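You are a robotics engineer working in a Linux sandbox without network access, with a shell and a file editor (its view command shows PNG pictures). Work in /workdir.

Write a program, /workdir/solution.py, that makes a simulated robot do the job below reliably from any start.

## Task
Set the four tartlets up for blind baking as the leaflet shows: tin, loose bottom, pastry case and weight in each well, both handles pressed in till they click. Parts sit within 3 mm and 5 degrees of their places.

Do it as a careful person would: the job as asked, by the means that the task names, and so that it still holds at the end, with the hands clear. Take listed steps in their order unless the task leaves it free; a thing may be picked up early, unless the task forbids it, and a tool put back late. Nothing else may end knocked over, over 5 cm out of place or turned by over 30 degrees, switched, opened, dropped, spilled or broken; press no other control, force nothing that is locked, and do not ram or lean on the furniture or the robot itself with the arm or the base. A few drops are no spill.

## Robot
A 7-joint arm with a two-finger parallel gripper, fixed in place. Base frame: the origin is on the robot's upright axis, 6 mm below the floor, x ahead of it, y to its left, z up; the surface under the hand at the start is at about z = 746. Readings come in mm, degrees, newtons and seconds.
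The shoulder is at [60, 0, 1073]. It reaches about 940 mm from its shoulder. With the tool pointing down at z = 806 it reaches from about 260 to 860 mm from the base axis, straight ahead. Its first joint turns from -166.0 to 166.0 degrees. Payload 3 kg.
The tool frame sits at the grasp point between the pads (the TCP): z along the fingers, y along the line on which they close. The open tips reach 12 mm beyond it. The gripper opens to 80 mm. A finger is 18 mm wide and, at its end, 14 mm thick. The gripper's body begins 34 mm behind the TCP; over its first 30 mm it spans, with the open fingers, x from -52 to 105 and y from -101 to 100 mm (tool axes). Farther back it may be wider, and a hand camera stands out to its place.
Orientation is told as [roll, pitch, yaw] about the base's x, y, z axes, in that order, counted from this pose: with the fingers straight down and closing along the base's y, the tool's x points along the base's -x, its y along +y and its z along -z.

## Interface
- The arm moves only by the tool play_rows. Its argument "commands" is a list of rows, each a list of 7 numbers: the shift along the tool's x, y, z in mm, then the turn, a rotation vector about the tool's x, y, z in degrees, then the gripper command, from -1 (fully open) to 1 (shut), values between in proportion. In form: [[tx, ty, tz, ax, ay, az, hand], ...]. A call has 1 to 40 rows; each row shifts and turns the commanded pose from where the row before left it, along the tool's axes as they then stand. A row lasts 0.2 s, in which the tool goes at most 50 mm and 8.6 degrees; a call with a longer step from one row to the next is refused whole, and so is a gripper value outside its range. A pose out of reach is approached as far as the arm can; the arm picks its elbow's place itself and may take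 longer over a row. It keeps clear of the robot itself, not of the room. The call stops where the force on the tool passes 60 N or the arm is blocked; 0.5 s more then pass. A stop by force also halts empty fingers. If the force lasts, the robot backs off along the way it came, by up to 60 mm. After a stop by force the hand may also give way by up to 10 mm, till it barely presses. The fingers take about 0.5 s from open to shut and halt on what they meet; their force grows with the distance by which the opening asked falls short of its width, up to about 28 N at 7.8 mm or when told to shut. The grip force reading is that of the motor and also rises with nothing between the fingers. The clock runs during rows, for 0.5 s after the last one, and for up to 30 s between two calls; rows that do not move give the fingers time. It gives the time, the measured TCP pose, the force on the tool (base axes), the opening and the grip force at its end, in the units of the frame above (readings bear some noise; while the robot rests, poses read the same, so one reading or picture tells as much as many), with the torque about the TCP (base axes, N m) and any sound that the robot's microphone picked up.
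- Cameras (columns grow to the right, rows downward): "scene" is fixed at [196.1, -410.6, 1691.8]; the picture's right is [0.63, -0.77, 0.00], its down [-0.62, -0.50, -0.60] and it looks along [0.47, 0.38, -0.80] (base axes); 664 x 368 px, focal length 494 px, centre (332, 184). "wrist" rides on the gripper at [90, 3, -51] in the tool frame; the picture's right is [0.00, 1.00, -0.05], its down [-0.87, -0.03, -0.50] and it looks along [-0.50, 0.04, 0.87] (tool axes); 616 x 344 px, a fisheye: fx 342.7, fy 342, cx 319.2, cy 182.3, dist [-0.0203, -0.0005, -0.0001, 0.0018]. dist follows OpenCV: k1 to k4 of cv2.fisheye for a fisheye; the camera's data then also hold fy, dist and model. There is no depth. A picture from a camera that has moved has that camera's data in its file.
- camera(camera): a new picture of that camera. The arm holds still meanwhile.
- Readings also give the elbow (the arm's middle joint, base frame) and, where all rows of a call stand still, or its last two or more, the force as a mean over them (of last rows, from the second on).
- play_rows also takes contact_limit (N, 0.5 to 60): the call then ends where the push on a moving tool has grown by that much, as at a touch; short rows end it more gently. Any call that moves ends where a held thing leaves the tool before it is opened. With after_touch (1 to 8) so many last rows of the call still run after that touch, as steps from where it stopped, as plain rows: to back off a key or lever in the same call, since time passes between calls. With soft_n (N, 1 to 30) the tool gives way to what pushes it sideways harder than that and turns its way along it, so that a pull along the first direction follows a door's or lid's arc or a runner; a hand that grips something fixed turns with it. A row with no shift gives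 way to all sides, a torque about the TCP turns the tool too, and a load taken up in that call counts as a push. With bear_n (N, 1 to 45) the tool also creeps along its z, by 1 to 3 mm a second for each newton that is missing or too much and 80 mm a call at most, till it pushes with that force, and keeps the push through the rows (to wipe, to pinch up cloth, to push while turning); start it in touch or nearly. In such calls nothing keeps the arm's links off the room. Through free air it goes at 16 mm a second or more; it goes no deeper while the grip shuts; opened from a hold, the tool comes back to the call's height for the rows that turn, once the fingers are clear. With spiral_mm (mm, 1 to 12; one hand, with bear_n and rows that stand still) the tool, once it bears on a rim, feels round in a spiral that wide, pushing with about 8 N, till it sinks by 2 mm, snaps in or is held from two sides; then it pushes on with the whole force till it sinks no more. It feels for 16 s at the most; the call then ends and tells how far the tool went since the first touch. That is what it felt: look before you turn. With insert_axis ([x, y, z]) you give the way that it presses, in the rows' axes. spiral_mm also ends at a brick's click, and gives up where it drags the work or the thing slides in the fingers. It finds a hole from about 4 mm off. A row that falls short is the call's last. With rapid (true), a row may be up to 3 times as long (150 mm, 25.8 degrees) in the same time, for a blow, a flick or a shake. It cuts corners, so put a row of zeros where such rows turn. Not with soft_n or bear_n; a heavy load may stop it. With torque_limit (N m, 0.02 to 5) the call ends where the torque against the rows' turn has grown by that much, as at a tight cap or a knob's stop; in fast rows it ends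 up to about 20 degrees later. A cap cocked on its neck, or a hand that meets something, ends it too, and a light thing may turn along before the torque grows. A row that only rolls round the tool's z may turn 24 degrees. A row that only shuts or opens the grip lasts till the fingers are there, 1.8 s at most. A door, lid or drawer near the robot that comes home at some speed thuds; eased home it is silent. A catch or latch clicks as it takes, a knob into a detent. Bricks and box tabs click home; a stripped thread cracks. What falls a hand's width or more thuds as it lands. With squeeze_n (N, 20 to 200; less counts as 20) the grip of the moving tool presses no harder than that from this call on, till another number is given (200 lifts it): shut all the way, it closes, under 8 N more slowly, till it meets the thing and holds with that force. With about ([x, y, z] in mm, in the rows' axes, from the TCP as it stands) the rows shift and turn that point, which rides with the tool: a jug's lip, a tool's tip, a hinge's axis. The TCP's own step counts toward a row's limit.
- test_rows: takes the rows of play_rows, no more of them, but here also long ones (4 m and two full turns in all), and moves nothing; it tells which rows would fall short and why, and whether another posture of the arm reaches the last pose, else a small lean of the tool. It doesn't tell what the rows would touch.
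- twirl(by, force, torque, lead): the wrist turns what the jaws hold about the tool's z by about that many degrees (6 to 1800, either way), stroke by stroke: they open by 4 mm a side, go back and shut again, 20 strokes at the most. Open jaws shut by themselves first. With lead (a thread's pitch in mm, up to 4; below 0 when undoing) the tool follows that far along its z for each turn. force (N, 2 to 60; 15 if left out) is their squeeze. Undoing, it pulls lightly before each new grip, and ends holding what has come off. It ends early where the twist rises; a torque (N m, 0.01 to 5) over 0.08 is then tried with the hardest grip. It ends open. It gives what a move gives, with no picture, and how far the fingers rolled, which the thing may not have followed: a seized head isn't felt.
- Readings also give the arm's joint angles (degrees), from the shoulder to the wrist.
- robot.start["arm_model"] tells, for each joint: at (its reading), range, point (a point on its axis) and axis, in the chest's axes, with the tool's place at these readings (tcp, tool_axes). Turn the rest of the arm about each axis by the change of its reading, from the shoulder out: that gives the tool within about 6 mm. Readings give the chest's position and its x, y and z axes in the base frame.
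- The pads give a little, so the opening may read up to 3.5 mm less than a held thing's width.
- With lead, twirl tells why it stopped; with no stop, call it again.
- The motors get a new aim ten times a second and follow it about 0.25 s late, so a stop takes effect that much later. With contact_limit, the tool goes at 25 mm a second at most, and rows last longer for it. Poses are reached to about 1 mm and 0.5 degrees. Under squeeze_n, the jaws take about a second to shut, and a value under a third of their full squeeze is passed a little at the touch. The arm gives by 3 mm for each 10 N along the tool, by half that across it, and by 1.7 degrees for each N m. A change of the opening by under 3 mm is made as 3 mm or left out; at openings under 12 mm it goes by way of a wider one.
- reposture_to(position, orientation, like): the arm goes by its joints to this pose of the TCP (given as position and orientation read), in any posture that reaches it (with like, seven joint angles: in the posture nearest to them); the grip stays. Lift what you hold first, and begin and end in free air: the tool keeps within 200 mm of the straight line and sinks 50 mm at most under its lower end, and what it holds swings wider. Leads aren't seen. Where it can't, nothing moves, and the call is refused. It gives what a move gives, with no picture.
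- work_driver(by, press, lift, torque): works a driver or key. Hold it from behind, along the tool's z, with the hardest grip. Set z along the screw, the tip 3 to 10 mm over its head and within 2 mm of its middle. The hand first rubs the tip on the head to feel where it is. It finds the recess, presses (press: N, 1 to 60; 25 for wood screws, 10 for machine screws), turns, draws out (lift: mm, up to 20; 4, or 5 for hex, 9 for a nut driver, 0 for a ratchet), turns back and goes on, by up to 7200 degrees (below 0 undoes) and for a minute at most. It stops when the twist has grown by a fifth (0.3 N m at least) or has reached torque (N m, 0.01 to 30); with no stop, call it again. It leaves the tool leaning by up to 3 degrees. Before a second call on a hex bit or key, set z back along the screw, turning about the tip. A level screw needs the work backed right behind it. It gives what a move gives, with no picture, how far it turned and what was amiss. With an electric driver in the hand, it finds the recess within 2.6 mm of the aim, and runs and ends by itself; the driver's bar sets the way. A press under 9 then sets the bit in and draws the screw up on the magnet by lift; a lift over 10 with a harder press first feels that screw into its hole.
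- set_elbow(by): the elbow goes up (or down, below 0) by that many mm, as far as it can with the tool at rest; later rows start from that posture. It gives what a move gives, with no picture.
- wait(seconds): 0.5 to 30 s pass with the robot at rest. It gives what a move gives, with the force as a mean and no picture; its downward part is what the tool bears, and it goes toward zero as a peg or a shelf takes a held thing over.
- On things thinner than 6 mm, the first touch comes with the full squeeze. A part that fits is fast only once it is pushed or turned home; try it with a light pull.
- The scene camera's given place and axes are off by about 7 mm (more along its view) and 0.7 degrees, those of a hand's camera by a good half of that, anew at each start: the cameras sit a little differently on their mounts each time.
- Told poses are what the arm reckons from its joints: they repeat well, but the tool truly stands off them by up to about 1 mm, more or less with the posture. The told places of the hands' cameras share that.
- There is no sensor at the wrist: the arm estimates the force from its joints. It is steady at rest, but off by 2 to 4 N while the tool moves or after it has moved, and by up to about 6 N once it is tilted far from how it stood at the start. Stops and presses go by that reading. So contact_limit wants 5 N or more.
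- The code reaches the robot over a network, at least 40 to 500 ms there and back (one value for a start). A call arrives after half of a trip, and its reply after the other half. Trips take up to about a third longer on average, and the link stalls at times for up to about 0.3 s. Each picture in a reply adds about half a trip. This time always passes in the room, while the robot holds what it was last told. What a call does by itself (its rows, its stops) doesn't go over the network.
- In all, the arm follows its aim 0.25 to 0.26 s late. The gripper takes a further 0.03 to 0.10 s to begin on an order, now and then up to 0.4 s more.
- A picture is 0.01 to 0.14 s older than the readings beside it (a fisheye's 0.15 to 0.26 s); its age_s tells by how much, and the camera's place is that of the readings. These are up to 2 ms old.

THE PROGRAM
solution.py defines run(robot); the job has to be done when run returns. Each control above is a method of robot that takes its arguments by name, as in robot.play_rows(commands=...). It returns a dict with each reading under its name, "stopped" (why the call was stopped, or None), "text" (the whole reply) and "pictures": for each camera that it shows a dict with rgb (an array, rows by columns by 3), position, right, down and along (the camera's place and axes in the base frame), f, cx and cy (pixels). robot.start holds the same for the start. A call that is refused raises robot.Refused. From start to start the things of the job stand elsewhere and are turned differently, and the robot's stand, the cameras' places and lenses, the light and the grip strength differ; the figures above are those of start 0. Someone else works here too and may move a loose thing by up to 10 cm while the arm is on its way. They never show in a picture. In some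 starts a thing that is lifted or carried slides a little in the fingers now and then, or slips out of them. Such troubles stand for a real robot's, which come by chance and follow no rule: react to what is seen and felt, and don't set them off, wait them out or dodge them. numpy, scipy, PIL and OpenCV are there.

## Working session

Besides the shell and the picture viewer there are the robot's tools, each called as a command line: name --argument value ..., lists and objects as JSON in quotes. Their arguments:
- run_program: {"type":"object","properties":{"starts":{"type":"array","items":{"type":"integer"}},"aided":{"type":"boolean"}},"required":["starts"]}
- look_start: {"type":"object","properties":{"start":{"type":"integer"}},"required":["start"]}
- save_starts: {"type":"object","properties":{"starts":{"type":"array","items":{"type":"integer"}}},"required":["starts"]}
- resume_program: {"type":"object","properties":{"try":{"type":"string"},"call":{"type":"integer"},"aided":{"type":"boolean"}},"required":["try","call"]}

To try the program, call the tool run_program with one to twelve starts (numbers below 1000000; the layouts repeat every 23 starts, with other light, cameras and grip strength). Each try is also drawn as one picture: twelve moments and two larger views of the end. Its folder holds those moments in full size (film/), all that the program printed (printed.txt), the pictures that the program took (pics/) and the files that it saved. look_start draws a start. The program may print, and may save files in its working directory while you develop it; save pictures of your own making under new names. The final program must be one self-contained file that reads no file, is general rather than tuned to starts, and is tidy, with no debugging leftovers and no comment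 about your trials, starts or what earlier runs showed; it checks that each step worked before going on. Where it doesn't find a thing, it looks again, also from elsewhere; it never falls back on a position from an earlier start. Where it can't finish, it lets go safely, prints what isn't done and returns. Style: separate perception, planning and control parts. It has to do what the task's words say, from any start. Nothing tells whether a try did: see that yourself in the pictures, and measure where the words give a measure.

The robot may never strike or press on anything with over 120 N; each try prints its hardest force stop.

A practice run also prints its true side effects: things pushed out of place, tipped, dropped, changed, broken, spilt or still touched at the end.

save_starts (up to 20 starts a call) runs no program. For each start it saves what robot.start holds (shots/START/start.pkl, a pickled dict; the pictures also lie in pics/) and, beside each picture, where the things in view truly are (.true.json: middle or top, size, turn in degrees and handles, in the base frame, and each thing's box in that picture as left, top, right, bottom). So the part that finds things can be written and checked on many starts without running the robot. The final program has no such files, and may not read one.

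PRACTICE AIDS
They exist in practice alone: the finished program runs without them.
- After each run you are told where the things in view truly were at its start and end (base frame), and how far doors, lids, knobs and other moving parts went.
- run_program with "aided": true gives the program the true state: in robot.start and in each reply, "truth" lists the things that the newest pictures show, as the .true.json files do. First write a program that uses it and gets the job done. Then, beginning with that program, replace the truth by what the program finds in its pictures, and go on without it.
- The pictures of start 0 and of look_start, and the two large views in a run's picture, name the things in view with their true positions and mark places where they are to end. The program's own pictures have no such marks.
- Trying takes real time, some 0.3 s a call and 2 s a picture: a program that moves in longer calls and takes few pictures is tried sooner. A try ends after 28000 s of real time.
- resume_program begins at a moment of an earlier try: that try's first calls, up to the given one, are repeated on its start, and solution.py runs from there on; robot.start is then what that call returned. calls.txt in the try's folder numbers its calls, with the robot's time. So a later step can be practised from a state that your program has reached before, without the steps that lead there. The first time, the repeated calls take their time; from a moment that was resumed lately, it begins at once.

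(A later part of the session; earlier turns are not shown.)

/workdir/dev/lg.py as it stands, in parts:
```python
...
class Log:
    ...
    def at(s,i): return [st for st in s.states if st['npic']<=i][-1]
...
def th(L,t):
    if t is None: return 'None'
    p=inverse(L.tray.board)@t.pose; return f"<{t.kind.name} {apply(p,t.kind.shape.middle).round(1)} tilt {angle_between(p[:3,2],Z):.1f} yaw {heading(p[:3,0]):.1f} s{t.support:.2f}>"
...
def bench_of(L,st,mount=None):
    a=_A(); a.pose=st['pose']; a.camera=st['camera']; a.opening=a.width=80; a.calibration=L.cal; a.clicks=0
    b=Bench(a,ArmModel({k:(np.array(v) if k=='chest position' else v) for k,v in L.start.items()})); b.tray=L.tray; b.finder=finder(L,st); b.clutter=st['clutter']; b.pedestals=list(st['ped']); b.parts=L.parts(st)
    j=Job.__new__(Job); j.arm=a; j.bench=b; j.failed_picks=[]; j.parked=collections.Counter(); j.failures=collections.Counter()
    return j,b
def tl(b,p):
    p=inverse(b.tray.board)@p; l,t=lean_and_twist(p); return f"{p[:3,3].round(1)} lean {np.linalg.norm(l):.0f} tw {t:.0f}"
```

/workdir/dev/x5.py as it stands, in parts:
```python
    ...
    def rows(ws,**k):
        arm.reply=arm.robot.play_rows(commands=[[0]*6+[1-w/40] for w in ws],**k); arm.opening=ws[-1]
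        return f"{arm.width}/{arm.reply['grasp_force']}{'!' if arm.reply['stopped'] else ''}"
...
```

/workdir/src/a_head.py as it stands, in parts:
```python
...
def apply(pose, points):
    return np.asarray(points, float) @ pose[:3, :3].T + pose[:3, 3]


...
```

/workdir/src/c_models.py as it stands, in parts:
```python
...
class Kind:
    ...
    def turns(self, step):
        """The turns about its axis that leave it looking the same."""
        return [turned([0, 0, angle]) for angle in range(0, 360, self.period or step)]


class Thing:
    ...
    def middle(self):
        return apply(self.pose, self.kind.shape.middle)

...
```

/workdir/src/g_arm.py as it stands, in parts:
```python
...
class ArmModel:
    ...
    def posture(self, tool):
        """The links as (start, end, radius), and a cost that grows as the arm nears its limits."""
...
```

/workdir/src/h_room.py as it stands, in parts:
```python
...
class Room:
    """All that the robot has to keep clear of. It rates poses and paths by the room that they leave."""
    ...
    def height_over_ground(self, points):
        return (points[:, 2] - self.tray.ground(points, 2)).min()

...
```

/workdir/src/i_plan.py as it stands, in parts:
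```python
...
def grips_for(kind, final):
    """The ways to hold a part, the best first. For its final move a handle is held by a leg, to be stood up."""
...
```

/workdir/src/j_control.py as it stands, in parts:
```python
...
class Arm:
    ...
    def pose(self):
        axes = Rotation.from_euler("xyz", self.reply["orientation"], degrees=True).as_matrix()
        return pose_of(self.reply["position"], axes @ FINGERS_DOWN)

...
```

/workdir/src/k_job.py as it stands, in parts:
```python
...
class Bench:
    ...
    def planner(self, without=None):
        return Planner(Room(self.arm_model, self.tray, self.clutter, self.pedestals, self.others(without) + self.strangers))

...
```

run_program --starts '[142,146,161,162,163,164,165,166,167,168,169,170]' --aided true

```text
start 142: the program ran to its end; ended at 504 s after 348 calls; force stops 0; side effects: none; picture: runs/022_start142/film.png
truly, at the start (base frame, mm): round tartlet tin middle [625.0, -500.0, 762.0], turned 170.0 degrees; round tin bottom middle [595.0, 52.0, 765.0], turned 107.0 degrees; round pastry case middle [788.0, 124.0, 763.0], turned -92.0 degrees; round pie weight middle [697.0, -502.0, 770.0], turned -17.0 degrees; square tartlet tin middle [768.0, -316.0, 762.0], turned -6.0 degrees; square tin bottom middle [685.0, 232.0, 765.0], turned 63.0 degrees; square pastry case middle [762.0, 45.0, 763.0], turned -158.0 degrees; square pie weight middle [661.0, -395.0, 770.0], turned -36.0 degrees; square tartlet tin middle [833.0, 281.0, 757.0], turned 51.0 degrees; square tin bottom middle [688.0, 132.0, 765.0], turned 81.0 degrees; square pastry case middle [675.0, 36.0, 763.0], turned -89.0 degrees; square pie weight middle [527.0, -66.0, 770.0], turned 74.0 degrees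; round tartlet tin middle [817.0, -440.0, 762.0], turned -104.0 degrees; round tin bottom middle [591.0, 133.0, 765.0], turned 103.0 degrees; round pastry case middle [693.0, -287.0, 763.0], turned -162.0 degrees; round pie weight middle [484.0, -294.0, 764.0], turned 57.0 degrees
truly, at the end (base frame, mm): round tartlet tin middle [739.0, -88.0, 769.0], turned 169.0 degrees; round tin bottom middle [595.0, 52.0, 765.0], turned 107.0 degrees; round pastry case middle [788.0, 124.0, 763.0], turned -92.0 degrees; round pie weight middle [697.0, -502.0, 770.0], turned -17.0 degrees; square tartlet tin middle [738.0, -165.0, 769.0], turned 0.0 degrees; square tin bottom middle [685.0, 232.0, 765.0], turned 63.0 degrees; square pastry case middle [762.0, 45.0, 763.0], turned -158.0 degrees; square pie weight middle [661.0, -395.0, 770.0], turned -36.0 degrees; square tartlet tin middle [916.0, 321.0, 750.0], turned 42.0 degrees; square tin bottom middle [688.0, 132.0, 765.0], turned 81.0 degrees; square pastry case middle [675.0, 36.0, 763.0], turned -89.0 degrees; square pie weight middle [527.0, -66.0, 770.0], turned 74.0 degrees; round tartlet tin middle [660.0, -165.0, 769.0], turned -179.0 degrees; round tin bottom middle [591.0, 133.0, 765.0], turned 103.0 degrees; round pastry case middle [693.0, -287.0, 763.0], turned -162.0 degrees; round pie weight middle [484.0, -294.0, 764.0], turned 57.0 degrees
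103 pics cpu 57 ["square tin wasn't gripped.", 'e is no room to take the square tin.', 'e is no room to take the square tin.', 'e is no room to take the square tin.', 'e is no room to take the square tin.'] Not done: round bottom not in place; round bottom not in place; round case not in place; round case not in place; round weight not in place; round weight not in place; square tin not in place; square

start 146: the program ran to its end; ended at 680 s after 455 calls; force stops 0; side effects: none; picture: runs/022_start146/film.png
truly, at the start (base frame, mm): round tartlet tin middle [788.0, 107.0, 753.0], turned -51.0 degrees; round tin bottom middle [702.0, 137.0, 756.0], turned -104.0 degrees; round pastry case middle [689.0, 47.0, 754.0], turned -95.0 degrees; round pie weight middle [538.0, -434.0, 762.0], turned 8.0 degrees; square tartlet tin middle [722.0, -328.0, 753.0], turned 169.0 degrees; square tin bottom middle [712.0, 219.0, 756.0], turned 104.0 degrees; square pastry case middle [768.0, 19.0, 754.0], turned 125.0 degrees; square pie weight middle [597.0, -351.0, 762.0], turned -136.0 degrees; square tartlet tin middle [820.0, 251.0, 753.0], turned 174.0 degrees; square tin bottom middle [591.0, 60.0, 756.0], turned -102.0 degrees; square pastry case middle [652.0, -295.0, 754.0], turned -31.0 degrees; square pie weight middle [508.0, 35.0, 762.0], turned -69.0 degrees; round tartlet tin middle [730.0, -416.0, 753.0], turned -143.0 degrees; round tin bottom middle [609.0, 148.0, 756.0], turned -91.0 degrees; round pastry case middle [674.0, -508.0, 754.0], turned 68.0 degrees; round pie weight middle [416.0, -377.0, 750.0], turned -162.0 degrees
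truly, at the end (base frame, mm): round tartlet tin middle [722.0, -95.0, 760.0], turned -104.0 degrees; round pastry case middle [723.0, -96.0, 764.0], turned -89.0 degrees; round pie weight middle [634.0, -162.0, 775.0], turned 15.0 degrees; square tartlet tin middle [711.0, -172.0, 760.0], turned 172.0 degrees; square pastry case middle [645.0, -84.0, 764.0], turned 171.0 degrees; square pie weight middle [711.0, -173.0, 775.0], turned -98.0 degrees; square tartlet tin middle [645.0, -84.0, 760.0], turned -9.0 degrees; square pastry case middle [710.0, -172.0, 764.0], turned -8.0 degrees; square pie weight middle [645.0, -83.0, 775.0], turned -99.0 degrees; round tartlet tin middle [634.0, -161.0, 760.0], turned -151.0 degrees; round pastry case middle [634.0, -162.0, 764.0], turned 59.0 degrees; round pie weight middle [723.0, -95.0, 775.0], turned -156.0 degrees; rack handle middle [693.0, -29.0, 779.0], turned -98.0 degrees; rack handle middle [664.0, -227.0, 779.0], turned -98.0 degrees; tartlet rack middle [678.0, -128.0, 753.0], turned -98.0 degrees; tartlet board middle [644.0, -123.0, 744.0], turned -98.0 degrees
93 pics cpu 55 [] Done.

start 161: the program ran to its end; ended at 646 s after 497 calls; force stops 0; side effects: none; picture: runs/022_start161/film.png
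truly, at the start (base frame, mm): round tartlet tin middle [825.0, 218.0, 767.0], turned 5.0 degrees; round tin bottom middle [750.0, 387.0, 770.0], turned -96.0 degrees; round pastry case middle [725.0, -166.0, 768.0], turned 136.0 degrees; round pie weight middle [598.0, -328.0, 776.0], turned 150.0 degrees; square tartlet tin middle [655.0, -147.0, 767.0], turned -141.0 degrees; square tin bottom middle [636.0, 315.0, 770.0], turned -79.0 degrees; square pastry case middle [794.0, 279.0, 768.0], turned -56.0 degrees; square pie weight middle [668.0, -210.0, 776.0], turned 115.0 degrees; square tartlet tin middle [729.0, 223.0, 767.0], turned 33.0 degrees; square tin bottom middle [628.0, 227.0, 770.0], turned -117.0 degrees; square pastry case middle [735.0, -365.0, 768.0], turned 23.0 degrees; square pie weight middle [470.0, -14.0, 764.0], turned 99.0 degrees; round tartlet tin middle [731.0, -275.0, 767.0], turned -135.0 degrees; round tin bottom middle [733.0, 299.0, 770.0], turned -90.0 degrees; round pastry case middle [826.0, 377.0, 768.0], turned -171.0 degrees; round pie weight middle [530.0, 99.0, 776.0], turned 177.0 degrees
truly, at the end (base frame, mm): round tartlet tin middle [752.0, 68.0, 774.0], turned -4.0 degrees; round pastry case middle [663.0, 4.0, 778.0], turned 141.0 degrees; round pie weight middle [754.0, 69.0, 789.0], turned 157.0 degrees; square tartlet tin middle [741.0, -9.0, 774.0], turned -99.0 degrees; square pastry case middle [675.0, 81.0, 778.0], turned -99.0 degrees; square pie weight middle [742.0, -9.0, 789.0], turned 81.0 degrees; square tartlet tin middle [675.0, 80.0, 774.0], turned -9.0 degrees; square pastry case middle [741.0, -8.0, 778.0], turned -9.0 degrees; square pie weight middle [676.0, 82.0, 789.0], turned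 81.0 degrees; round tartlet tin middle [664.0, 4.0, 774.0], turned -144.0 degrees; round pastry case middle [754.0, 68.0, 778.0], turned 90.0 degrees; round pie weight middle [664.0, 5.0, 789.0], turned -178.0 degrees; rack handle middle [693.0, -62.0, 793.0], turned -99.0 degrees; rack handle middle [724.0, 135.0, 793.0], turned 81.0 degrees; tartlet rack middle [708.0, 36.0, 767.0], turned -99.0 degrees; tartlet board middle [674.0, 42.0, 758.0], turned -99.0 degrees
100 pics cpu 56 [] Done.

start 162: the program ran to its end; ended at 787 s after 555 calls; force stops 0; side effects: none; picture: runs/022_start162/film.png
truly, at the start (base frame, mm): round tartlet tin middle [675.0, 267.0, 764.0], turned -105.0 degrees; round tin bottom middle [694.0, 335.0, 767.0], turned 86.0 degrees; round pastry case middle [768.0, 258.0, 765.0], turned -174.0 degrees; round pie weight middle [596.0, -183.0, 773.0], turned -10.0 degrees; square tartlet tin middle [703.0, -114.0, 764.0], turned 167.0 degrees; square tin bottom middle [679.0, 424.0, 767.0], turned 131.0 degrees; square pastry case middle [822.0, -84.0, 765.0], turned 105.0 degrees; square pie weight middle [740.0, -178.0, 773.0], turned -41.0 degrees; square tartlet tin middle [773.0, 340.0, 764.0], turned 38.0 degrees; square tin bottom middle [601.0, 236.0, 767.0], turned 104.0 degrees; square pastry case middle [810.0, -281.0, 765.0], turned -83.0 degrees; square pie weight middle [602.0, -42.0, 773.0], turned 59.0 degrees; round tartlet tin middle [823.0, -202.0, 764.0], turned 43.0 degrees; round tin bottom middle [599.0, 326.0, 767.0], turned 117.0 degrees; round pastry case middle [752.0, 445.0, 765.0], turned 127.0 degrees; round pie weight middle [744.0, -256.0, 773.0], turned -95.0 degrees
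truly, at the end (base frame, mm): round tartlet tin middle [760.0, 117.0, 771.0], turned -101.0 degrees; round pastry case middle [760.0, 118.0, 775.0], turned -170.0 degrees; round pie weight middle [688.0, 34.0, 786.0], turned -5.0 degrees; square tartlet tin middle [767.0, 40.0, 771.0], turned -176.0 degrees; square pastry case middle [766.0, 40.0, 775.0], turned 94.0 degrees; square pie weight middle [766.0, 40.0, 786.0], turned 3.0 degrees; square tartlet tin middle [683.0, 112.0, 771.0], turned 94.0 degrees; square pastry case middle [683.0, 112.0, 775.0], turned 3.0 degrees; square pie weight middle [683.0, 113.0, 786.0], turned 94.0 degrees; round tartlet tin middle [689.0, 34.0, 771.0], turned 46.0 degrees; round pastry case middle [689.0, 34.0, 775.0], turned -167.0 degrees; round pie weight middle [761.0, 118.0, 786.0], turned -91.0 degrees; rack handle middle [718.0, 176.0, 790.0], turned 94.0 degrees; rack handle middle [732.0, -24.0, 790.0], turned -86.0 degrees; tartlet rack middle [725.0, 76.0, 764.0], turned -86.0 degrees; tartlet board middle [690.0, 74.0, 755.0], turned -86.0 degrees
113 pics cpu 67 ['round case slipped out.', 'handle slipped out.', 'e is no room to put the handle down.'] Done.

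start 163: the program ran to its end; ended at 846 s after 526 calls; force stops 0; side effects: none; picture: runs/022_start163/film.png
truly, at the start (base frame, mm): round tartlet tin middle [795.0, -264.0, 766.0], turned -55.0 degrees; round tin bottom middle [594.0, 343.0, 770.0], turned 88.0 degrees; round pastry case middle [806.0, 461.0, 767.0], turned 8.0 degrees; round pie weight middle [735.0, -205.0, 775.0], turned 179.0 degrees; square tartlet tin middle [823.0, 363.0, 766.0], turned -51.0 degrees; square tin bottom middle [687.0, 434.0, 770.0], turned 77.0 degrees; square pastry case middle [824.0, -194.0, 767.0], turned 128.0 degrees; square pie weight middle [703.0, -307.0, 775.0], turned 47.0 degrees; square tartlet tin middle [699.0, 264.0, 766.0], turned -3.0 degrees; square tin bottom middle [688.0, 344.0, 770.0], turned -104.0 degrees; square pastry case middle [767.0, -106.0, 767.0], turned -46.0 degrees; square pie weight middle [567.0, -101.0, 775.0], turned 126.0 degrees; round tartlet tin middle [660.0, -76.0, 766.0], turned -141.0 degrees; round tin bottom middle [593.0, 252.0, 770.0], turned -71.0 degrees; round pastry case middle [770.0, 238.0, 767.0], turned 24.0 degrees; round pie weight middle [545.0, -202.0, 775.0], turned 176.0 degrees
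truly, at the end (base frame, mm): round tartlet tin middle [740.0, 121.0, 773.0], turned -55.0 degrees; round pastry case middle [661.0, 43.0, 778.0], turned 68.0 degrees; round pie weight middle [661.0, 42.0, 788.0], turned 179.0 degrees; square tartlet tin middle [740.0, 43.0, 773.0], turned -180.0 degrees; square pastry case middle [661.0, 120.0, 778.0], turned -179.0 degrees; square pie weight middle [661.0, 120.0, 788.0], turned 89.0 degrees; square tartlet tin middle [663.0, 121.0, 773.0], turned 0.0 degrees; square pastry case middle [739.0, 43.0, 778.0], turned -90.0 degrees; square pie weight middle [740.0, 42.0, 788.0], turned 90.0 degrees; round tartlet tin middle [661.0, 43.0, 773.0], turned -141.0 degrees; round pastry case middle [739.0, 122.0, 778.0], turned 25.0 degrees; round pie weight middle [739.0, 121.0, 788.0], turned 176.0 degrees; rack handle middle [701.0, -18.0, 792.0], turned -90.0 degrees; rack handle middle [700.0, 182.0, 792.0], turned 90.0 degrees; tartlet rack middle [701.0, 82.0, 766.0], turned -90.0 degrees; tartlet board middle [665.0, 82.0, 757.0], turned -90.0 degrees
107 pics cpu 54 ["square case isn't where it was."] Done.

start 164: the program ran to its end; ended at 902 s after 601 calls; force stops 0; side effects: none; picture: runs/022_start164/film.png
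truly, at the start (base frame, mm): round tartlet tin middle [615.0, 294.0, 770.0], turned 9.0 degrees; round tin bottom middle [626.0, 388.0, 773.0], turned 114.0 degrees; round pastry case middle [817.0, -18.0, 770.0], turned 119.0 degrees; round pie weight middle [695.0, -147.0, 778.0], turned -112.0 degrees; square tartlet tin middle [735.0, 407.0, 770.0], turned 45.0 degrees; square tin bottom middle [602.0, 469.0, 773.0], turned -81.0 degrees; square pastry case middle [721.0, 317.0, 770.0], turned 48.0 degrees; square pie weight middle [727.0, -241.0, 778.0], turned -100.0 degrees; square tartlet tin middle [739.0, 539.0, 766.0], turned 140.0 degrees; square tin bottom middle [535.0, 371.0, 773.0], turned 78.0 degrees; square pastry case middle [880.0, -229.0, 770.0], turned -167.0 degrees; square pie weight middle [564.0, -144.0, 778.0], turned 26.0 degrees; round tartlet tin middle [855.0, -156.0, 770.0], turned 99.0 degrees; round tin bottom middle [555.0, 273.0, 773.0], turned 103.0 degrees; round pastry case middle [732.0, -23.0, 770.0], turned 106.0 degrees; round pie weight middle [519.0, 103.0, 778.0], turned 19.0 degrees
truly, at the end (base frame, mm): round tartlet tin middle [721.0, 177.0, 777.0], turned 6.0 degrees; round pastry case middle [721.0, 177.0, 781.0], turned 114.0 degrees; round pie weight middle [720.0, 177.0, 791.0], turned -115.0 degrees; square tartlet tin middle [645.0, 160.0, 777.0], turned 12.0 degrees; square pastry case middle [644.0, 161.0, 781.0], turned 13.0 degrees; square pie weight middle [645.0, 160.0, 791.0], turned -79.0 degrees; square tartlet tin middle [737.0, 101.0, 777.0], turned 12.0 degrees; square pastry case middle [737.0, 101.0, 781.0], turned 103.0 degrees; square pie weight middle [737.0, 102.0, 791.0], turned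 11.0 degrees; round tartlet tin middle [661.0, 85.0, 777.0], turned 67.0 degrees; round pastry case middle [660.0, 85.0, 781.0], turned 103.0 degrees; round pie weight middle [660.0, 84.0, 791.0], turned 16.0 degrees; rack handle middle [711.0, 33.0, 795.0], turned -78.0 degrees; rack handle middle [670.0, 228.0, 795.0], turned 102.0 degrees; tartlet rack middle [691.0, 130.0, 770.0], turned -78.0 degrees; tartlet board middle [656.0, 123.0, 760.0], turned -78.0 degrees
122 pics cpu 84 ['square case slipped out.'] Done.

start 165: the program ran to its end; ended at 954 s after 659 calls; force stops 0; side effects: none; picture: runs/022_start165/film.png
truly, at the start (base frame, mm): round tartlet tin middle [625.0, -500.0, 762.0], turned 170.0 degrees; round tin bottom middle [595.0, 52.0, 765.0], turned 107.0 degrees; round pastry case middle [788.0, 124.0, 763.0], turned -92.0 degrees; round pie weight middle [697.0, -502.0, 770.0], turned -17.0 degrees; square tartlet tin middle [768.0, -316.0, 762.0], turned -6.0 degrees; square tin bottom middle [685.0, 232.0, 765.0], turned 63.0 degrees; square pastry case middle [762.0, 45.0, 763.0], turned -158.0 degrees; square pie weight middle [661.0, -395.0, 770.0], turned -36.0 degrees; square tartlet tin middle [834.0, 282.0, 757.0], turned 51.0 degrees; square tin bottom middle [688.0, 132.0, 765.0], turned 81.0 degrees; square pastry case middle [675.0, 36.0, 763.0], turned -89.0 degrees; square pie weight middle [527.0, -66.0, 770.0], turned 74.0 degrees; round tartlet tin middle [817.0, -440.0, 762.0], turned -104.0 degrees; round tin bottom middle [591.0, 133.0, 765.0], turned 103.0 degrees; round pastry case middle [693.0, -287.0, 763.0], turned -162.0 degrees; round pie weight middle [484.0, -294.0, 764.0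], turned 57.0 degrees
truly, at the end (base frame, mm): round tartlet tin middle [739.0, -87.0, 769.0], turned 169.0 degrees; round pastry case middle [739.0, -86.0, 773.0], turned -92.0 degrees; round pie weight middle [738.0, -86.0, 784.0], turned -49.0 degrees; square tartlet tin middle [737.0, -164.0, 769.0], turned -1.0 degrees; square pastry case middle [737.0, -165.0, 773.0], turned 179.0 degrees; square pie weight middle [737.0, -165.0, 784.0], turned 0.0 degrees; square tartlet tin middle [661.0, -86.0, 769.0], turned 179.0 degrees; square pastry case middle [660.0, -85.0, 773.0], turned -91.0 degrees; square pie weight middle [660.0, -86.0, 784.0], turned 89.0 degrees; round tartlet tin middle [660.0, -164.0, 769.0], turned -169.0 degrees; round pastry case middle [660.0, -164.0, 773.0], turned -163.0 degrees; round pie weight middle [660.0, -163.0, 784.0], turned -24.0 degrees; rack handle middle [701.0, -25.0, 787.0], turned 89.0 degrees; rack handle middle [698.0, -225.0, 787.0], turned -91.0 degrees; tartlet rack middle [699.0, -125.0, 762.0], turned -91.0 degrees; tartlet board middle [664.0, -125.0, 752.0], turned -91.0 degrees
135 pics cpu 89 ['arm was stopped on its way.', 'arm was stopped on its way.', 'arm was stopped on its way.'] Done.

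start 166: the program ran to its end; ended at 816 s after 552 calls; force stops 0; side effects: none; picture: runs/022_start166/film.png
truly, at the start (base frame, mm): round tartlet tin middle [777.0, -91.0, 756.0], turned 23.0 degrees; round tin bottom middle [525.0, 432.0, 759.0], turned -115.0 degrees; round pastry case middle [797.0, 30.0, 757.0], turned -81.0 degrees; round pie weight middle [643.0, -104.0, 764.0], turned 61.0 degrees; square tartlet tin middle [645.0, 83.0, 756.0], turned 79.0 degrees; square tin bottom middle [595.0, 536.0, 759.0], turned -50.0 degrees; square pastry case middle [679.0, 627.0, 757.0], turned 90.0 degrees; square pie weight middle [650.0, -9.0, 764.0], turned 66.0 degrees; square tartlet tin middle [699.0, 471.0, 756.0], turned -9.0 degrees; square tin bottom middle [589.0, 623.0, 759.0], turned 99.0 degrees; square pastry case middle [764.0, 119.0, 757.0], turned 48.0 degrees; square pie weight middle [476.0, 278.0, 764.0], turned 36.0 degrees; round tartlet tin middle [593.0, 451.0, 756.0], turned 27.0 degrees; round tin bottom middle [511.0, 522.0, 759.0], turned -111.0 degrees; round pastry case middle [688.0, 553.0, 757.0], turned -41.0 degrees; round pie weight middle [486.0, 189.0, 764.0], turned 140.0 degrees
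truly, at the end (base frame, mm): round tartlet tin middle [617.0, 232.0, 763.0], turned 16.0 degrees; round pastry case middle [617.0, 231.0, 767.0], turned -73.0 degrees; round pie weight middle [684.0, 320.0, 778.0], turned 68.0 degrees; square tartlet tin middle [695.0, 242.0, 763.0], turned 97.0 degrees; square pastry case middle [608.0, 308.0, 767.0], turned -173.0 degrees; square pie weight middle [695.0, 242.0, 778.0], turned 98.0 degrees; square tartlet tin middle [609.0, 308.0, 763.0], turned 8.0 degrees; square pastry case middle [694.0, 242.0, 767.0], turned 97.0 degrees; square pie weight middle [607.0, 308.0, 778.0], turned 7.0 degrees; round tartlet tin middle [684.0, 319.0, 763.0], turned 20.0 degrees; round pastry case middle [684.0, 319.0, 767.0], turned -94.0 degrees; round pie weight middle [618.0, 231.0, 778.0], turned 147.0 degrees; rack handle middle [638.0, 374.0, 781.0], turned 98.0 degrees; rack handle middle [664.0, 176.0, 781.0], turned -83.0 degrees; tartlet rack middle [651.0, 275.0, 756.0], turned -82.0 degrees; tartlet board middle [616.0, 270.0, 746.0], turned -82.0 degrees
108 pics cpu 56 ['round case slipped out.'] Done.

start 167: the program ran to its end; ended at 712 s after 477 calls; force stops 0; side effects: none; picture: runs/022_start167/film.png
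truly, at the start (base frame, mm): round tartlet tin middle [765.0, 241.0, 757.0], turned 86.0 degrees; round tin bottom middle [674.0, 312.0, 760.0], turned 86.0 degrees; round pastry case middle [659.0, 238.0, 758.0], turned -1.0 degrees; round pie weight middle [636.0, -310.0, 766.0], turned -153.0 degrees; square tartlet tin middle [774.0, -109.0, 757.0], turned -95.0 degrees; square tin bottom middle [672.0, 406.0, 760.0], turned -85.0 degrees; square pastry case middle [765.0, -213.0, 758.0], turned -90.0 degrees; square pie weight middle [633.0, -210.0, 766.0], turned -73.0 degrees; square tartlet tin middle [765.0, 431.0, 757.0], turned 129.0 degrees; square tin bottom middle [575.0, 310.0, 760.0], turned 109.0 degrees; square pastry case middle [748.0, 326.0, 758.0], turned -9.0 degrees; square pie weight middle [522.0, -241.0, 766.0], turned -34.0 degrees; round tartlet tin middle [813.0, -332.0, 757.0], turned 92.0 degrees; round tin bottom middle [579.0, 215.0, 760.0], turned 72.0 degrees; round pastry case middle [672.0, -123.0, 758.0], turned -90.0 degrees; round pie weight middle [499.0, -171.0, 766.0], turned 16.0 degrees
truly, at the end (base frame, mm): round tartlet tin middle [728.0, 88.0, 764.0], turned 71.0 degrees; round pastry case middle [728.0, 89.0, 768.0], turned -1.0 degrees; round pie weight middle [728.0, 89.0, 779.0], turned -152.0 degrees; square tartlet tin middle [729.0, 10.0, 764.0], turned -90.0 degrees; square pastry case middle [728.0, 9.0, 768.0], turned -90.0 degrees; square pie weight middle [729.0, 9.0, 779.0], turned -90.0 degrees; square tartlet tin middle [649.0, 88.0, 764.0], turned 180.0 degrees; square pastry case middle [650.0, 88.0, 768.0], turned 0.0 degrees; square pie weight middle [651.0, 88.0, 779.0], turned 0.0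 degrees; round tartlet tin middle [649.0, 10.0, 764.0], turned -148.0 degrees; round pastry case middle [650.0, 10.0, 768.0], turned -90.0 degrees; round pie weight middle [649.0, 10.0, 779.0], turned 16.0 degrees; rack handle middle [689.0, -51.0, 783.0], turned -90.0 degrees; rack handle middle [688.0, 149.0, 783.0], turned 90.0 degrees; tartlet rack middle [689.0, 49.0, 757.0], turned -90.0 degrees; tartlet board middle [654.0, 49.0, 748.0], turned -90.0 degrees
97 pics cpu 53 [] Done.

start 168: the program ran to its end; ended at 763 s after 488 calls; force stops 0; side effects: none; picture: runs/022_start168/film.png
truly, at the start (base frame, mm): round tartlet tin middle [786.0, 115.0, 767.0], turned -26.0 degrees; round tin bottom middle [706.0, 226.0, 770.0], turned 95.0 degrees; round pastry case middle [672.0, 127.0, 768.0], turned 48.0 degrees; round pie weight middle [607.0, -260.0, 776.0], turned -138.0 degrees; square tartlet tin middle [767.0, -403.0, 767.0], turned 132.0 degrees; square tin bottom middle [711.0, 321.0, 770.0], turned 94.0 degrees; square pastry case middle [714.0, -294.0, 768.0], turned -103.0 degrees; square pie weight middle [664.0, -411.0, 776.0], turned -83.0 degrees; square tartlet tin middle [837.0, 362.0, 763.0], turned 27.0 degrees; square tin bottom middle [604.0, 150.0, 770.0], turned -105.0 degrees; square pastry case middle [807.0, 216.0, 768.0], turned -25.0 degrees; square pie weight middle [556.0, -44.0, 776.0], turned 8.0 degrees; round tartlet tin middle [752.0, -202.0, 767.0], turned -105.0 degrees; round tin bottom middle [605.0, 240.0, 770.0], turned -97.0 degrees; round pastry case middle [656.0, -216.0, 768.0], turned 156.0 degrees; round pie weight middle [471.0, -8.0, 764.0], turned -118.0 degrees
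truly, at the end (base frame, mm): round tartlet tin middle [731.0, -1.0, 774.0], turned -48.0 degrees; round pastry case middle [732.0, -2.0, 778.0], turned 41.0 degrees; round pie weight middle [731.0, -2.0, 789.0], turned -144.0 degrees; square tartlet tin middle [722.0, -79.0, 774.0], turned 173.0 degrees; square pastry case middle [722.0, -79.0, 778.0], turned -97.0 degrees; square pie weight middle [722.0, -79.0, 789.0], turned -96.0 degrees; square tartlet tin middle [655.0, 7.0, 774.0], turned 84.0 degrees; square pastry case middle [653.0, 8.0, 778.0], turned -6.0 degrees; square pie weight middle [654.0, 7.0, 789.0], turned -7.0 degrees; round tartlet tin middle [646.0, -70.0, 774.0], turned -142.0 degrees; round pastry case middle [645.0, -70.0, 778.0], turned 150.0 degrees; round pie weight middle [644.0, -70.0, 789.0], turned -125.0 degrees; rack handle middle [700.0, 64.0, 793.0], turned 84.0 degrees; rack handle middle [677.0, -135.0, 793.0], turned -97.0 degrees; tartlet rack middle [688.0, -36.0, 767.0], turned -97.0 degrees; tartlet board middle [653.0, -32.0, 758.0], turned -97.0 degrees
101 pics cpu 63 [] Done.

start 169: the program ran to its end; ended at 719 s after 488 calls; force stops 0; side effects: none; picture: runs/022_start169/film.png
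truly, at the start (base frame, mm): round tartlet tin middle [788.0, 107.0, 753.0], turned -51.0 degrees; round tin bottom middle [702.0, 137.0, 756.0], turned -104.0 degrees; round pastry case middle [689.0, 47.0, 754.0], turned -95.0 degrees; round pie weight middle [538.0, -434.0, 762.0], turned 8.0 degrees; square tartlet tin middle [722.0, -328.0, 753.0], turned 169.0 degrees; square tin bottom middle [712.0, 219.0, 756.0], turned 104.0 degrees; square pastry case middle [768.0, 19.0, 754.0], turned 125.0 degrees; square pie weight middle [597.0, -351.0, 762.0], turned -136.0 degrees; square tartlet tin middle [820.0, 251.0, 753.0], turned 174.0 degrees; square tin bottom middle [591.0, 60.0, 756.0], turned -102.0 degrees; square pastry case middle [652.0, -295.0, 754.0], turned -31.0 degrees; square pie weight middle [508.0, 35.0, 762.0], turned -69.0 degrees; round tartlet tin middle [730.0, -416.0, 753.0], turned -143.0 degrees; round tin bottom middle [609.0, 148.0, 756.0], turned -91.0 degrees; round pastry case middle [674.0, -508.0, 754.0], turned 68.0 degrees; round pie weight middle [416.0, -377.0, 750.0], turned -162.0 degrees
truly, at the end (base frame, mm): round tartlet tin middle [719.0, -94.0, 760.0], turned -103.0 degrees; round pastry case middle [718.0, -93.0, 764.0], turned -86.0 degrees; round pie weight middle [632.0, -162.0, 775.0], turned 17.0 degrees; square tartlet tin middle [710.0, -171.0, 760.0], turned 173.0 degrees; square pastry case middle [642.0, -85.0, 764.0], turned 172.0 degrees; square pie weight middle [710.0, -170.0, 775.0], turned -97.0 degrees; square tartlet tin middle [641.0, -85.0, 760.0], turned -7.0 degrees; square tin bottom middle [641.0, -85.0, 753.0], turned -95.0 degrees; square pastry case middle [709.0, -171.0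, 764.0], turned -7.0 degrees; square pie weight middle [642.0, -84.0, 775.0], turned -98.0 degrees; round tartlet tin middle [633.0, -161.0, 760.0], turned -151.0 degrees; round pastry case middle [633.0, -161.0, 764.0], turned 59.0 degrees; round pie weight middle [717.0, -93.0, 775.0], turned -154.0 degrees; rack handle middle [689.0, -28.0, 779.0], turned -97.0 degrees; rack handle middle [664.0, -227.0, 779.0], turned -97.0 degrees; tartlet rack middle [676.0, -127.0, 753.0], turned -97.0 degrees
100 pics cpu 54 ["square case isn't where it was."] Done.

start 170: the program ran to its end; ended at 665 s after 516 calls; force stops 0; side effects: none; picture: runs/022_start170/film.png
truly, at the start (base frame, mm): round tartlet tin middle [773.0, 33.0, 769.0], turned -152.0 degrees; round tin bottom middle [695.0, 145.0, 772.0], turned 85.0 degrees; round pastry case middle [770.0, -476.0, 770.0], turned -139.0 degrees; round pie weight middle [669.0, -477.0, 778.0], turned -92.0 degrees; square tartlet tin middle [750.0, -302.0, 769.0], turned 5.0 degrees; square tin bottom middle [711.0, 239.0, 772.0], turned 85.0 degrees; square pastry case middle [762.0, 137.0, 770.0], turned 68.0 degrees; square pie weight middle [573.0, -490.0, 778.0], turned 138.0 degrees; square tartlet tin middle [722.0, -382.0, 769.0], turned -117.0 degrees; square tin bottom middle [604.0, 154.0, 772.0], turned 82.0 degrees; square pastry case middle [688.0, 74.0, 770.0], turned -104.0 degrees; square pie weight middle [584.0, -407.0, 778.0], turned 49.0 degrees; round tartlet tin middle [793.0, 248.0, 769.0], turned 7.0 degrees; round tin bottom middle [593.0, 65.0, 772.0], turned 93.0 degrees; round pastry case middle [663.0, -269.0, 770.0], turned -125.0 degrees; round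 pie weight middle [462.0, -510.0, 772.0], turned -31.0 degrees
truly, at the end (base frame, mm): round tartlet tin middle [731.0, -80.0, 776.0], turned 172.0 degrees; round pastry case middle [731.0, -80.0, 780.0], turned -175.0 degrees; round pie weight middle [645.0, -149.0, 791.0], turned -98.0 degrees; square tartlet tin middle [724.0, -158.0, 776.0], turned -5.0 degrees; square pastry case middle [724.0, -158.0, 780.0], turned 84.0 degrees; square pie weight middle [654.0, -72.0, 791.0], turned 174.0 degrees; square tartlet tin middle [654.0, -73.0, 776.0], turned -95.0 degrees; square pastry case middle [653.0, -73.0, 780.0], turned -95.0 degrees; square pie weight middle [723.0, -158.0, 791.0], turned 84.0 degrees; round tartlet tin middle [646.0, -150.0, 776.0], turned 1.0 degrees; round pastry case middle [646.0, -150.0, 780.0], turned -131.0 degrees; round pie weight middle [731.0, -79.0, 791.0], turned -29.0 degrees; rack handle middle [698.0, -16.0, 795.0], turned 84.0 degrees; rack handle middle [679.0, -215.0, 795.0], turned -96.0 degrees; tartlet rack middle [688.0, -115.0, 769.0], turned -96.0 degrees; tartlet board middle [654.0, -112.0, 760.0], turned -96.0 degrees
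105 pics cpu 54 ["square tin isn't where it was."] Done.
```

```bash
cd /workdir; n=$(grep -n "wasn't gripped" runs/022_start142/out.txt | head -1 | cut -d: -f1); sed -n "$((n-22)),$((n+28))p" runs/022_start142/out.txt | sed 's/  */ /g' | cut -c1-190; grep -ah "unwind\|raise_elbow" runs/022_start142/out.txt | head -12 | cut -c1-150; cat src/a_head.py | sed -n '1,30p'; grep -n "LEAFLET_\|BOARD_\|TABLE_" src/c_models.py | head
```

```text
 tray True [0.2 0.1] -0.0
 t132 n1 [ 40.3 -38.7 39.3] lean 0 tw 0 e0.4/0.3 F[0.3, -1.4, 0.4] w56.4 g53.9 feel 
 t134 n7 [ 40.2 -39.1 23.1] lean 0 tw 1 e0.5/0.3 F[-1.1, -1.4, 1.2] w56.4 g54.1 feel 
 t135 n1 [ 40.1 -39.1 23.1] lean 0 tw 1 e0.1/0.0 F[-1.1, -1.3, 1.3] w62.4 g0.1 
 t136 n2 [ 39.5 -38.4 67.6] lean 0 tw 1 e1.0/0.2 F[-0.3, -1.4, -0.4] w62.4 g0.1 
 pic 32
 refit [32] <square tin [ 39.2 -38.9 9.6] tilt 0.0 yaw -0.0 s0.96> -> <square tin [ 39. -39.3 9.7] tilt 0.0 yaw 0.3 s1.34> ERR [-0. -0.5 0. ] tilt 0 dyaw -0 
PART <square tin [129.8 408.7 -3.3] tilt 18.8 yaw -38.2 s0.98>
 plan PARK cost 11.6 w58.0 o73 pick [130.9 410.4 9. ] lean 11 tw 52
 t142 n16 [ 76.4 435.7 116.2] lean 30 tw 76 e1.3/0.4 F[-0.5, -1.9, 0.3] w72.6 g0.0 q[37,58,-14,61,-20,60,-35] el26 
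 pic 33
 t145 n6 [130.4 410.7 54. ] lean 11 tw 52 e0.2/0.4 F[-1.3, -0.2, -0.5] w72.6 g0.0 q[18,69,2,48,3,52,-34] el3 
 pic 34
 refit [33, 34] <square tin [129.8 408.7 -3.3] tilt 18.8 yaw -38.2 s0.98> -> <square tin [129.2 408.6 -2.8] tilt 18.5 yaw -37.4 s0.66> ERR [-82.4 -39.8 6.6] tilt 0 dyaw 10 
 t148 n1 [130.4 409.6 35.3] lean 12 tw 52 e0.9/0.4 F[-2.6, -1.5, 0.2] w72.6 g0.0 feel 
 t149 n1 [130.8 410.7 9.9] lean 12 tw 53 e0.7/0.3 F[-1.6, -1.3, 0.1] w72.6 g0.1 feel 
 t150 n1 [130.7 410.5 8.9] lean 11 tw 53 e1.0/0.3 F[-0.9, -1.7, 0.5] w38.6 g0.0 
 t151 n1 [130.7 410.5 8.9] lean 11 tw 53 e0.0/0.0 F[-0.9, -1.7, 0.5] w38.6 g0.0 
 t152 n1 [130.7 410.5 8.9] lean 11 tw 53 e0.0/0.0 F[-0.9, -1.4, 0.7] w38.6 g0.2 
 t153 n1 [130.7 410.5 8.9] lean 11 tw 53 e0.0/0.0 F[-0.9, -1.7, 0.6] w38.6 g0.0 
 t153 n1 [130.7 410.5 8.9] lean 11 tw 53 e0.0/0.0 F[-0.9, -1.6, 0.7] w38.6 g0.0 
 t154 n1 [130.7 410.5 8.9] lean 11 tw 53 e0.0/0.0 F[-0.9, -1.6, 0.6] w72.6 g0.1 
Trying again: the square tin wasn't gripped.
 t156 n1 [130.6 410.2 44.6] lean 11 tw 53 e0.8/0.0 F[-0.1, -0.7, 0.6] w72.6 g0.0 feel 
REVIEW [129.2 408.6 -2.8] ()
 t158 n5 [ 91.1 397.4 129.3] lean 14 tw 81 e0.7/0.3 F[-0.9, -1.0, -0.6] w72.6 g0.0 q[25,50,-5,71,-9,50,-52] el11 
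 pic 35
 t163 n16 [118.3 381. 119.6] lean 23 tw -33 e0.6/0.1 F[-1.5, -1.2, 0.6] w72.6 g0.0 q[16,59,-3,56,29,61,34] el6 
 pic 36
 t167 n8 [124.1 405. 119.7] lean 12 tw -86 e0.9/0.4 F[-1.5, -0.7, 0.8] w72.6 g0.0 q[27,61,-17,55,27,57,94] el28 
 pic 37
 refit [37, 36, 35] <square tin [129.2 408.6 -2.8] tilt 18.5 yaw -37.4 s0.66> -> None ERR [-82.4 -39.8 6.6] tilt 0 dyaw 10 [ 3.3 1.9 11. 0.7]
 t170 n7 [115.5 284.7 169.9] lean 59 tw -87 e0.8/0.2 F[-0.2, -2.1, 2.2] w72.6 g0.0 q[-1,50,4,73,64,65,54] el8 
 pic 38
 t174 n9 [ 74.2 380. 208.1] lean 23 tw -33 e0.9/0.2 F[-1.1, -1.3, 0.9] w72.6 g0.1 q[17,41,-3,74,29,60,35] el7 
 pic 39
 t178 n8 [114.2 446.1 208.3] lean 12 tw -86 e1.1/0.4 F[-1.5, -2.0, 0.6] w72.6 g0.1 q[29,57,-16,47,23,67,100] el19 
 pic 40
 FIND [38, 39, 40] ['square tin'] ['<square tin [211.4 448.9 -9.3] tilt 0.1 yaw 42.3 s0.93>ERR [ 0.3 -0.5 0.1] tilt 0 dyaw -0']
PART <square tin [211.4 448.9 -9.3] tilt 0.1 yaw 42.3 s0.93>
Trying again: there is no room to take the square tin.
REVIEW [211.4 448.9 -9.3] ()
 t185 n22 [140.7 419. 140.6] lean 21 tw 75 e0.9/0.3 F[-0.8, -1.3, 1.6] w72.6 g0.1 q[24,58,-4,58,-11,46,-44] el8 
 pic 41
 t189 n10 [128.6 428.2 155.6] lean 14 tw 7 e0.8/0.1 F[-0.5, -1.3, 0.6] w72.6 g0.1 q[23,57,-4,56,10,53,9] el8 
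 pic 42
 t193 n11 [155.8 427.5 122.3] lean 35 tw -70 e1.0/0.7 F[-1.2, -1.0, 1.5] w72.6 g0.0 q[22,58,-4,65,36,26,64] el11 
 pic 43
 refit [43, 41, 42] <square tin [211.4 448.9 -9.3] tilt 0.1 yaw 42.3 s0.93> -> <square tin [211.2 448.9 -9.3] tilt 0.0 yaw 42.3 s0.97> ERR [ 0.1 -0.4 0.1] tilt 0 dyaw -0 
PART <round tin [ 121.8 -314. 0.8] tilt 3.4 yaw 0.4 s0.72>
 plan direct cost 122.5 w57.9 o73 pick [ 118.8 -312.7 12.6] lean 43 tw 150
  unwind t14 [-33, -33, 38, 132, 20, 105, -5] [12, -25, 0, 133, 8, 100, 11] [0.1 0.5 0.1] None
  raise_elbow t229 [37, 51, -48, 105, -3, 46, -73] [14, 40, -23, 104, -31, 51, -56] [ 0.4 -0.3  0.8] None
"""Sets four tartlets up for blind baking and presses the tray's two handles in.

The parts: geometry (poses and shapes), perception (pictures to poses), planning (grasps and paths
that are in reach and clear), control (the arm's moves) and the job (steps, checks and retries).
Lengths are in mm, angles in degrees, poses are 4 x 4 matrices in the base frame.
"""
import collections
import contextlib
import functools
import itertools
import re
from typing import NamedTuple

import cv2
import numpy as np
from numpy.linalg import inv as inverse
from scipy import ndimage
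from scipy.spatial.transform import Rotation


# ======================================================================================================
# Geometry
# ======================================================================================================

X, Y, Z = np.eye(3)
FINGERS_DOWN = np.diag([-1.0, 1.0, -1.0])


def turn(vector):
    """The rotation matrix of a rotation vector in degrees."""
9:BOARD_TOP, TABLE_TOP = -6.5, -18.5
10:BOARD_LOW, BOARD_HIGH = np.array([-193.0, -396.0]), np.array([122.0, 396.0])
11:TABLE_LOW, TABLE_HIGH = np.array([-455.0, -600.0]), np.array([270.0, 600.0])
17:LEAFLET_FOOT, LEAFLET_LEAN, LEAFLET_HALF, LEAFLET_TOP = 133.0, 0.573, 212.0, 255.0
```

View /workdir/runs/022_start142/film.png

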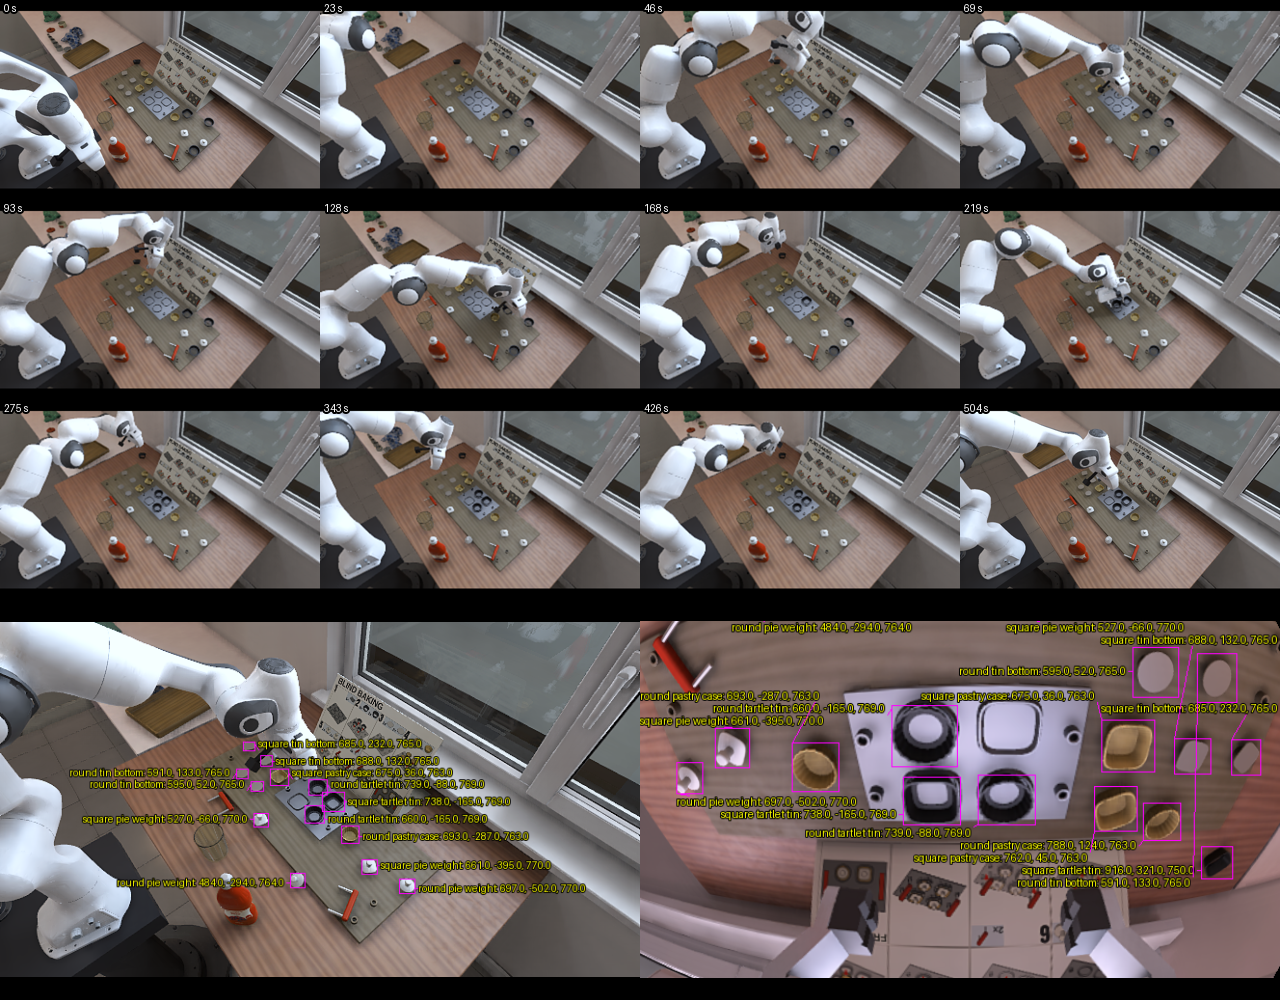

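```bash
cd /workdir/dev; cat > t53.py <<'E'
from lg import *
L=Log('022_start142'); st=L.at(44); j,b=bench_of(L,st); m=b.arm_model
print(m.shoulder,m.upper_arm,m.forearm,m.hand_length,m.wrist_offset,m.crook)
print(L.start['arm_model'])
p=max(b.parts,key=lambda p:p.middle[0]); print(th(L,p),p.middle,np.linalg.norm(p.middle+9*Z-m.shoulder))
pl=b.planner(p); rows=[]
for g in grips_for(p.kind,False):
    for s in p.kind.turns(15):
        t=p.pose@s@g.pose; links,c=m.posture(t); w=links[2][1]
        rows.append((np.linalg.norm(w-m.shoulder)-m.upper_arm-m.forearm,tl(b,t),round(c),round(g.cost),round(pl.room.height_over_ground(apply(t,Room.HAND_POINTS)))))
for r in sorted(rows)[:25]: print(r)
E
OMP_NUM_THREADS=1 python3 t53.py | sed 's/np.float64//' | cut -c1-700
```

```text
[  59.9    0.  1072.9] 326.535465148887 392.71125524996097 207.00118 87.98837427853525 12.124861852407964
{'at': [-59.73, -33.82, -0.65, 157.9, -0.42, 55.92, -60.03], 'range': [[-164.0, 164.0], [-99.0, 99.0], [-164.0, 164.0], [6.0, 174.0], [-164.0, 164.0], [-33.0, 179.0], [-209.0, 119.0]], 'point': [[60.0, 0.0, 0.0], [60.0, 0.0, 0.0], [-28.7, 151.9, 262.5], [5.1, 92.2, 308.4], [186.6, -223.6, 161.6], [186.6, -223.6, 161.6], [230.5, -299.8, 54.6]], 'axis': [[0.0, 0.0, 1.0], [0.8636, 0.5041, 0.0], [-0.2806, 0.4807, 0.8308], [0.8683, 0.496, 0.0063], [0.4139, -0.7175, -0.5603], [0.8663, 0.4995, 0.0003], [0.0002, 0.0001, -1.0]], 'slides': [False, False, False, False, False, False, False], 'tcp': [230.6, -299.8, -45.4], 'tool_axes': [[-1.0, 0.0, -0.0002], [0.0, 1.0, 0.0001], [0.0002, 0.0001, -1.0]]}
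<square tin [211.2 448.9  -9.3] tilt 0.0 yaw 42.3 s0.97> [916.12 320.55 750.15] 966.5910251644602
((18.8987830784597), '[208.3 447.9   2.1] lean 50 tw -160', 3067, 15, 3)
((18.8987830784597), '[208.3 447.9   2.1] lean 50 tw 20', 3067, 15, -58)
((18.98673522374702), '[207.8 446.8  -0.5] lean 90 tw 22', 11145, 25, -101)
((18.98673522374702), '[207.8 446.8  -0.5] lean 90 tw 32', 11145, 20, -100)
((18.98673522374702), '[207.8 446.8  -0.5] lean 90 tw 42', 11145, 25, -101)
((18.986735223747132), '[207.8 446.8  -0.5] lean 90 tw -138', 11145, 25, -36)
((18.986735223747132), '[207.8 446.8  -0.5] lean 90 tw -148', 11145, 20, -34)
((18.986735223747132), '[207.8 446.8  -0.5] lean 90 tw -158', 11145, 25, -36)
((19.04414769965615), '[207.2 448.4  -0.5] lean 90 tw -163', 11144, 28, -36)
((19.04414769965615), '[207.2 448.4  -0.5] lean 90 tw -173', 11144, 23, -34)
((19.04414769965615), '[207.2 448.4  -0.5] lean 90 tw -3', 11145, 28, -101)
((19.04414769965615), '[207.2 448.4  -0.5] lean 90 tw 17', 12162, 28, -101)
((19.04414769965615), '[207.2 448.4  -0.5] lean 90 tw 177', 11144, 28, -38)
((19.04414769965615), '[207.2 448.4  -0.5] lean 90 tw 7', 12152, 23, -100)
((19.047930747909618), '[208.4 447.7   2.1] lean 51 tw 37', 3068, 16, -60)
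((19.04793074790973), '[208.4 447.7   2.1] lean 51 tw -143', 4070, 16, 0)
((19.114674738865688), '[208.2 448.1   2.1] lean 51 tw -177', 3068, 19, 0)
((19.114674738865688), '[208.2 448.1   2.1] lean 51 tw 3', 3068, 19, -48)
((19.172485370175764), '[208.5 447.5   2.1] lean 51 tw 16', 3068, 20, -48)
((19.172485370175878), '[208.5 447.5   2.1] lean 51 tw -164', 3068, 20, 0)
((19.24802895861103), '[208.2 448.3   2.1] lean 51 tw -155', 3068, 20, 0)
((19.24802895861103), '[208.2 448.3   2.1] lean 51 tw 25', 3068, 20, -56)
((19.30857597488523), '[208.6 447.3   2.1] lean 50 tw 32', 3068, 11, -58)
((19.308575974885343), '[208.6 447.3   2.1] lean 50 tw -148', 4083, 11, 3)
((19.398886203055326), '[207.5 447.5  -0.5] lean 90 tw -150', 11147, 29, -36)
```

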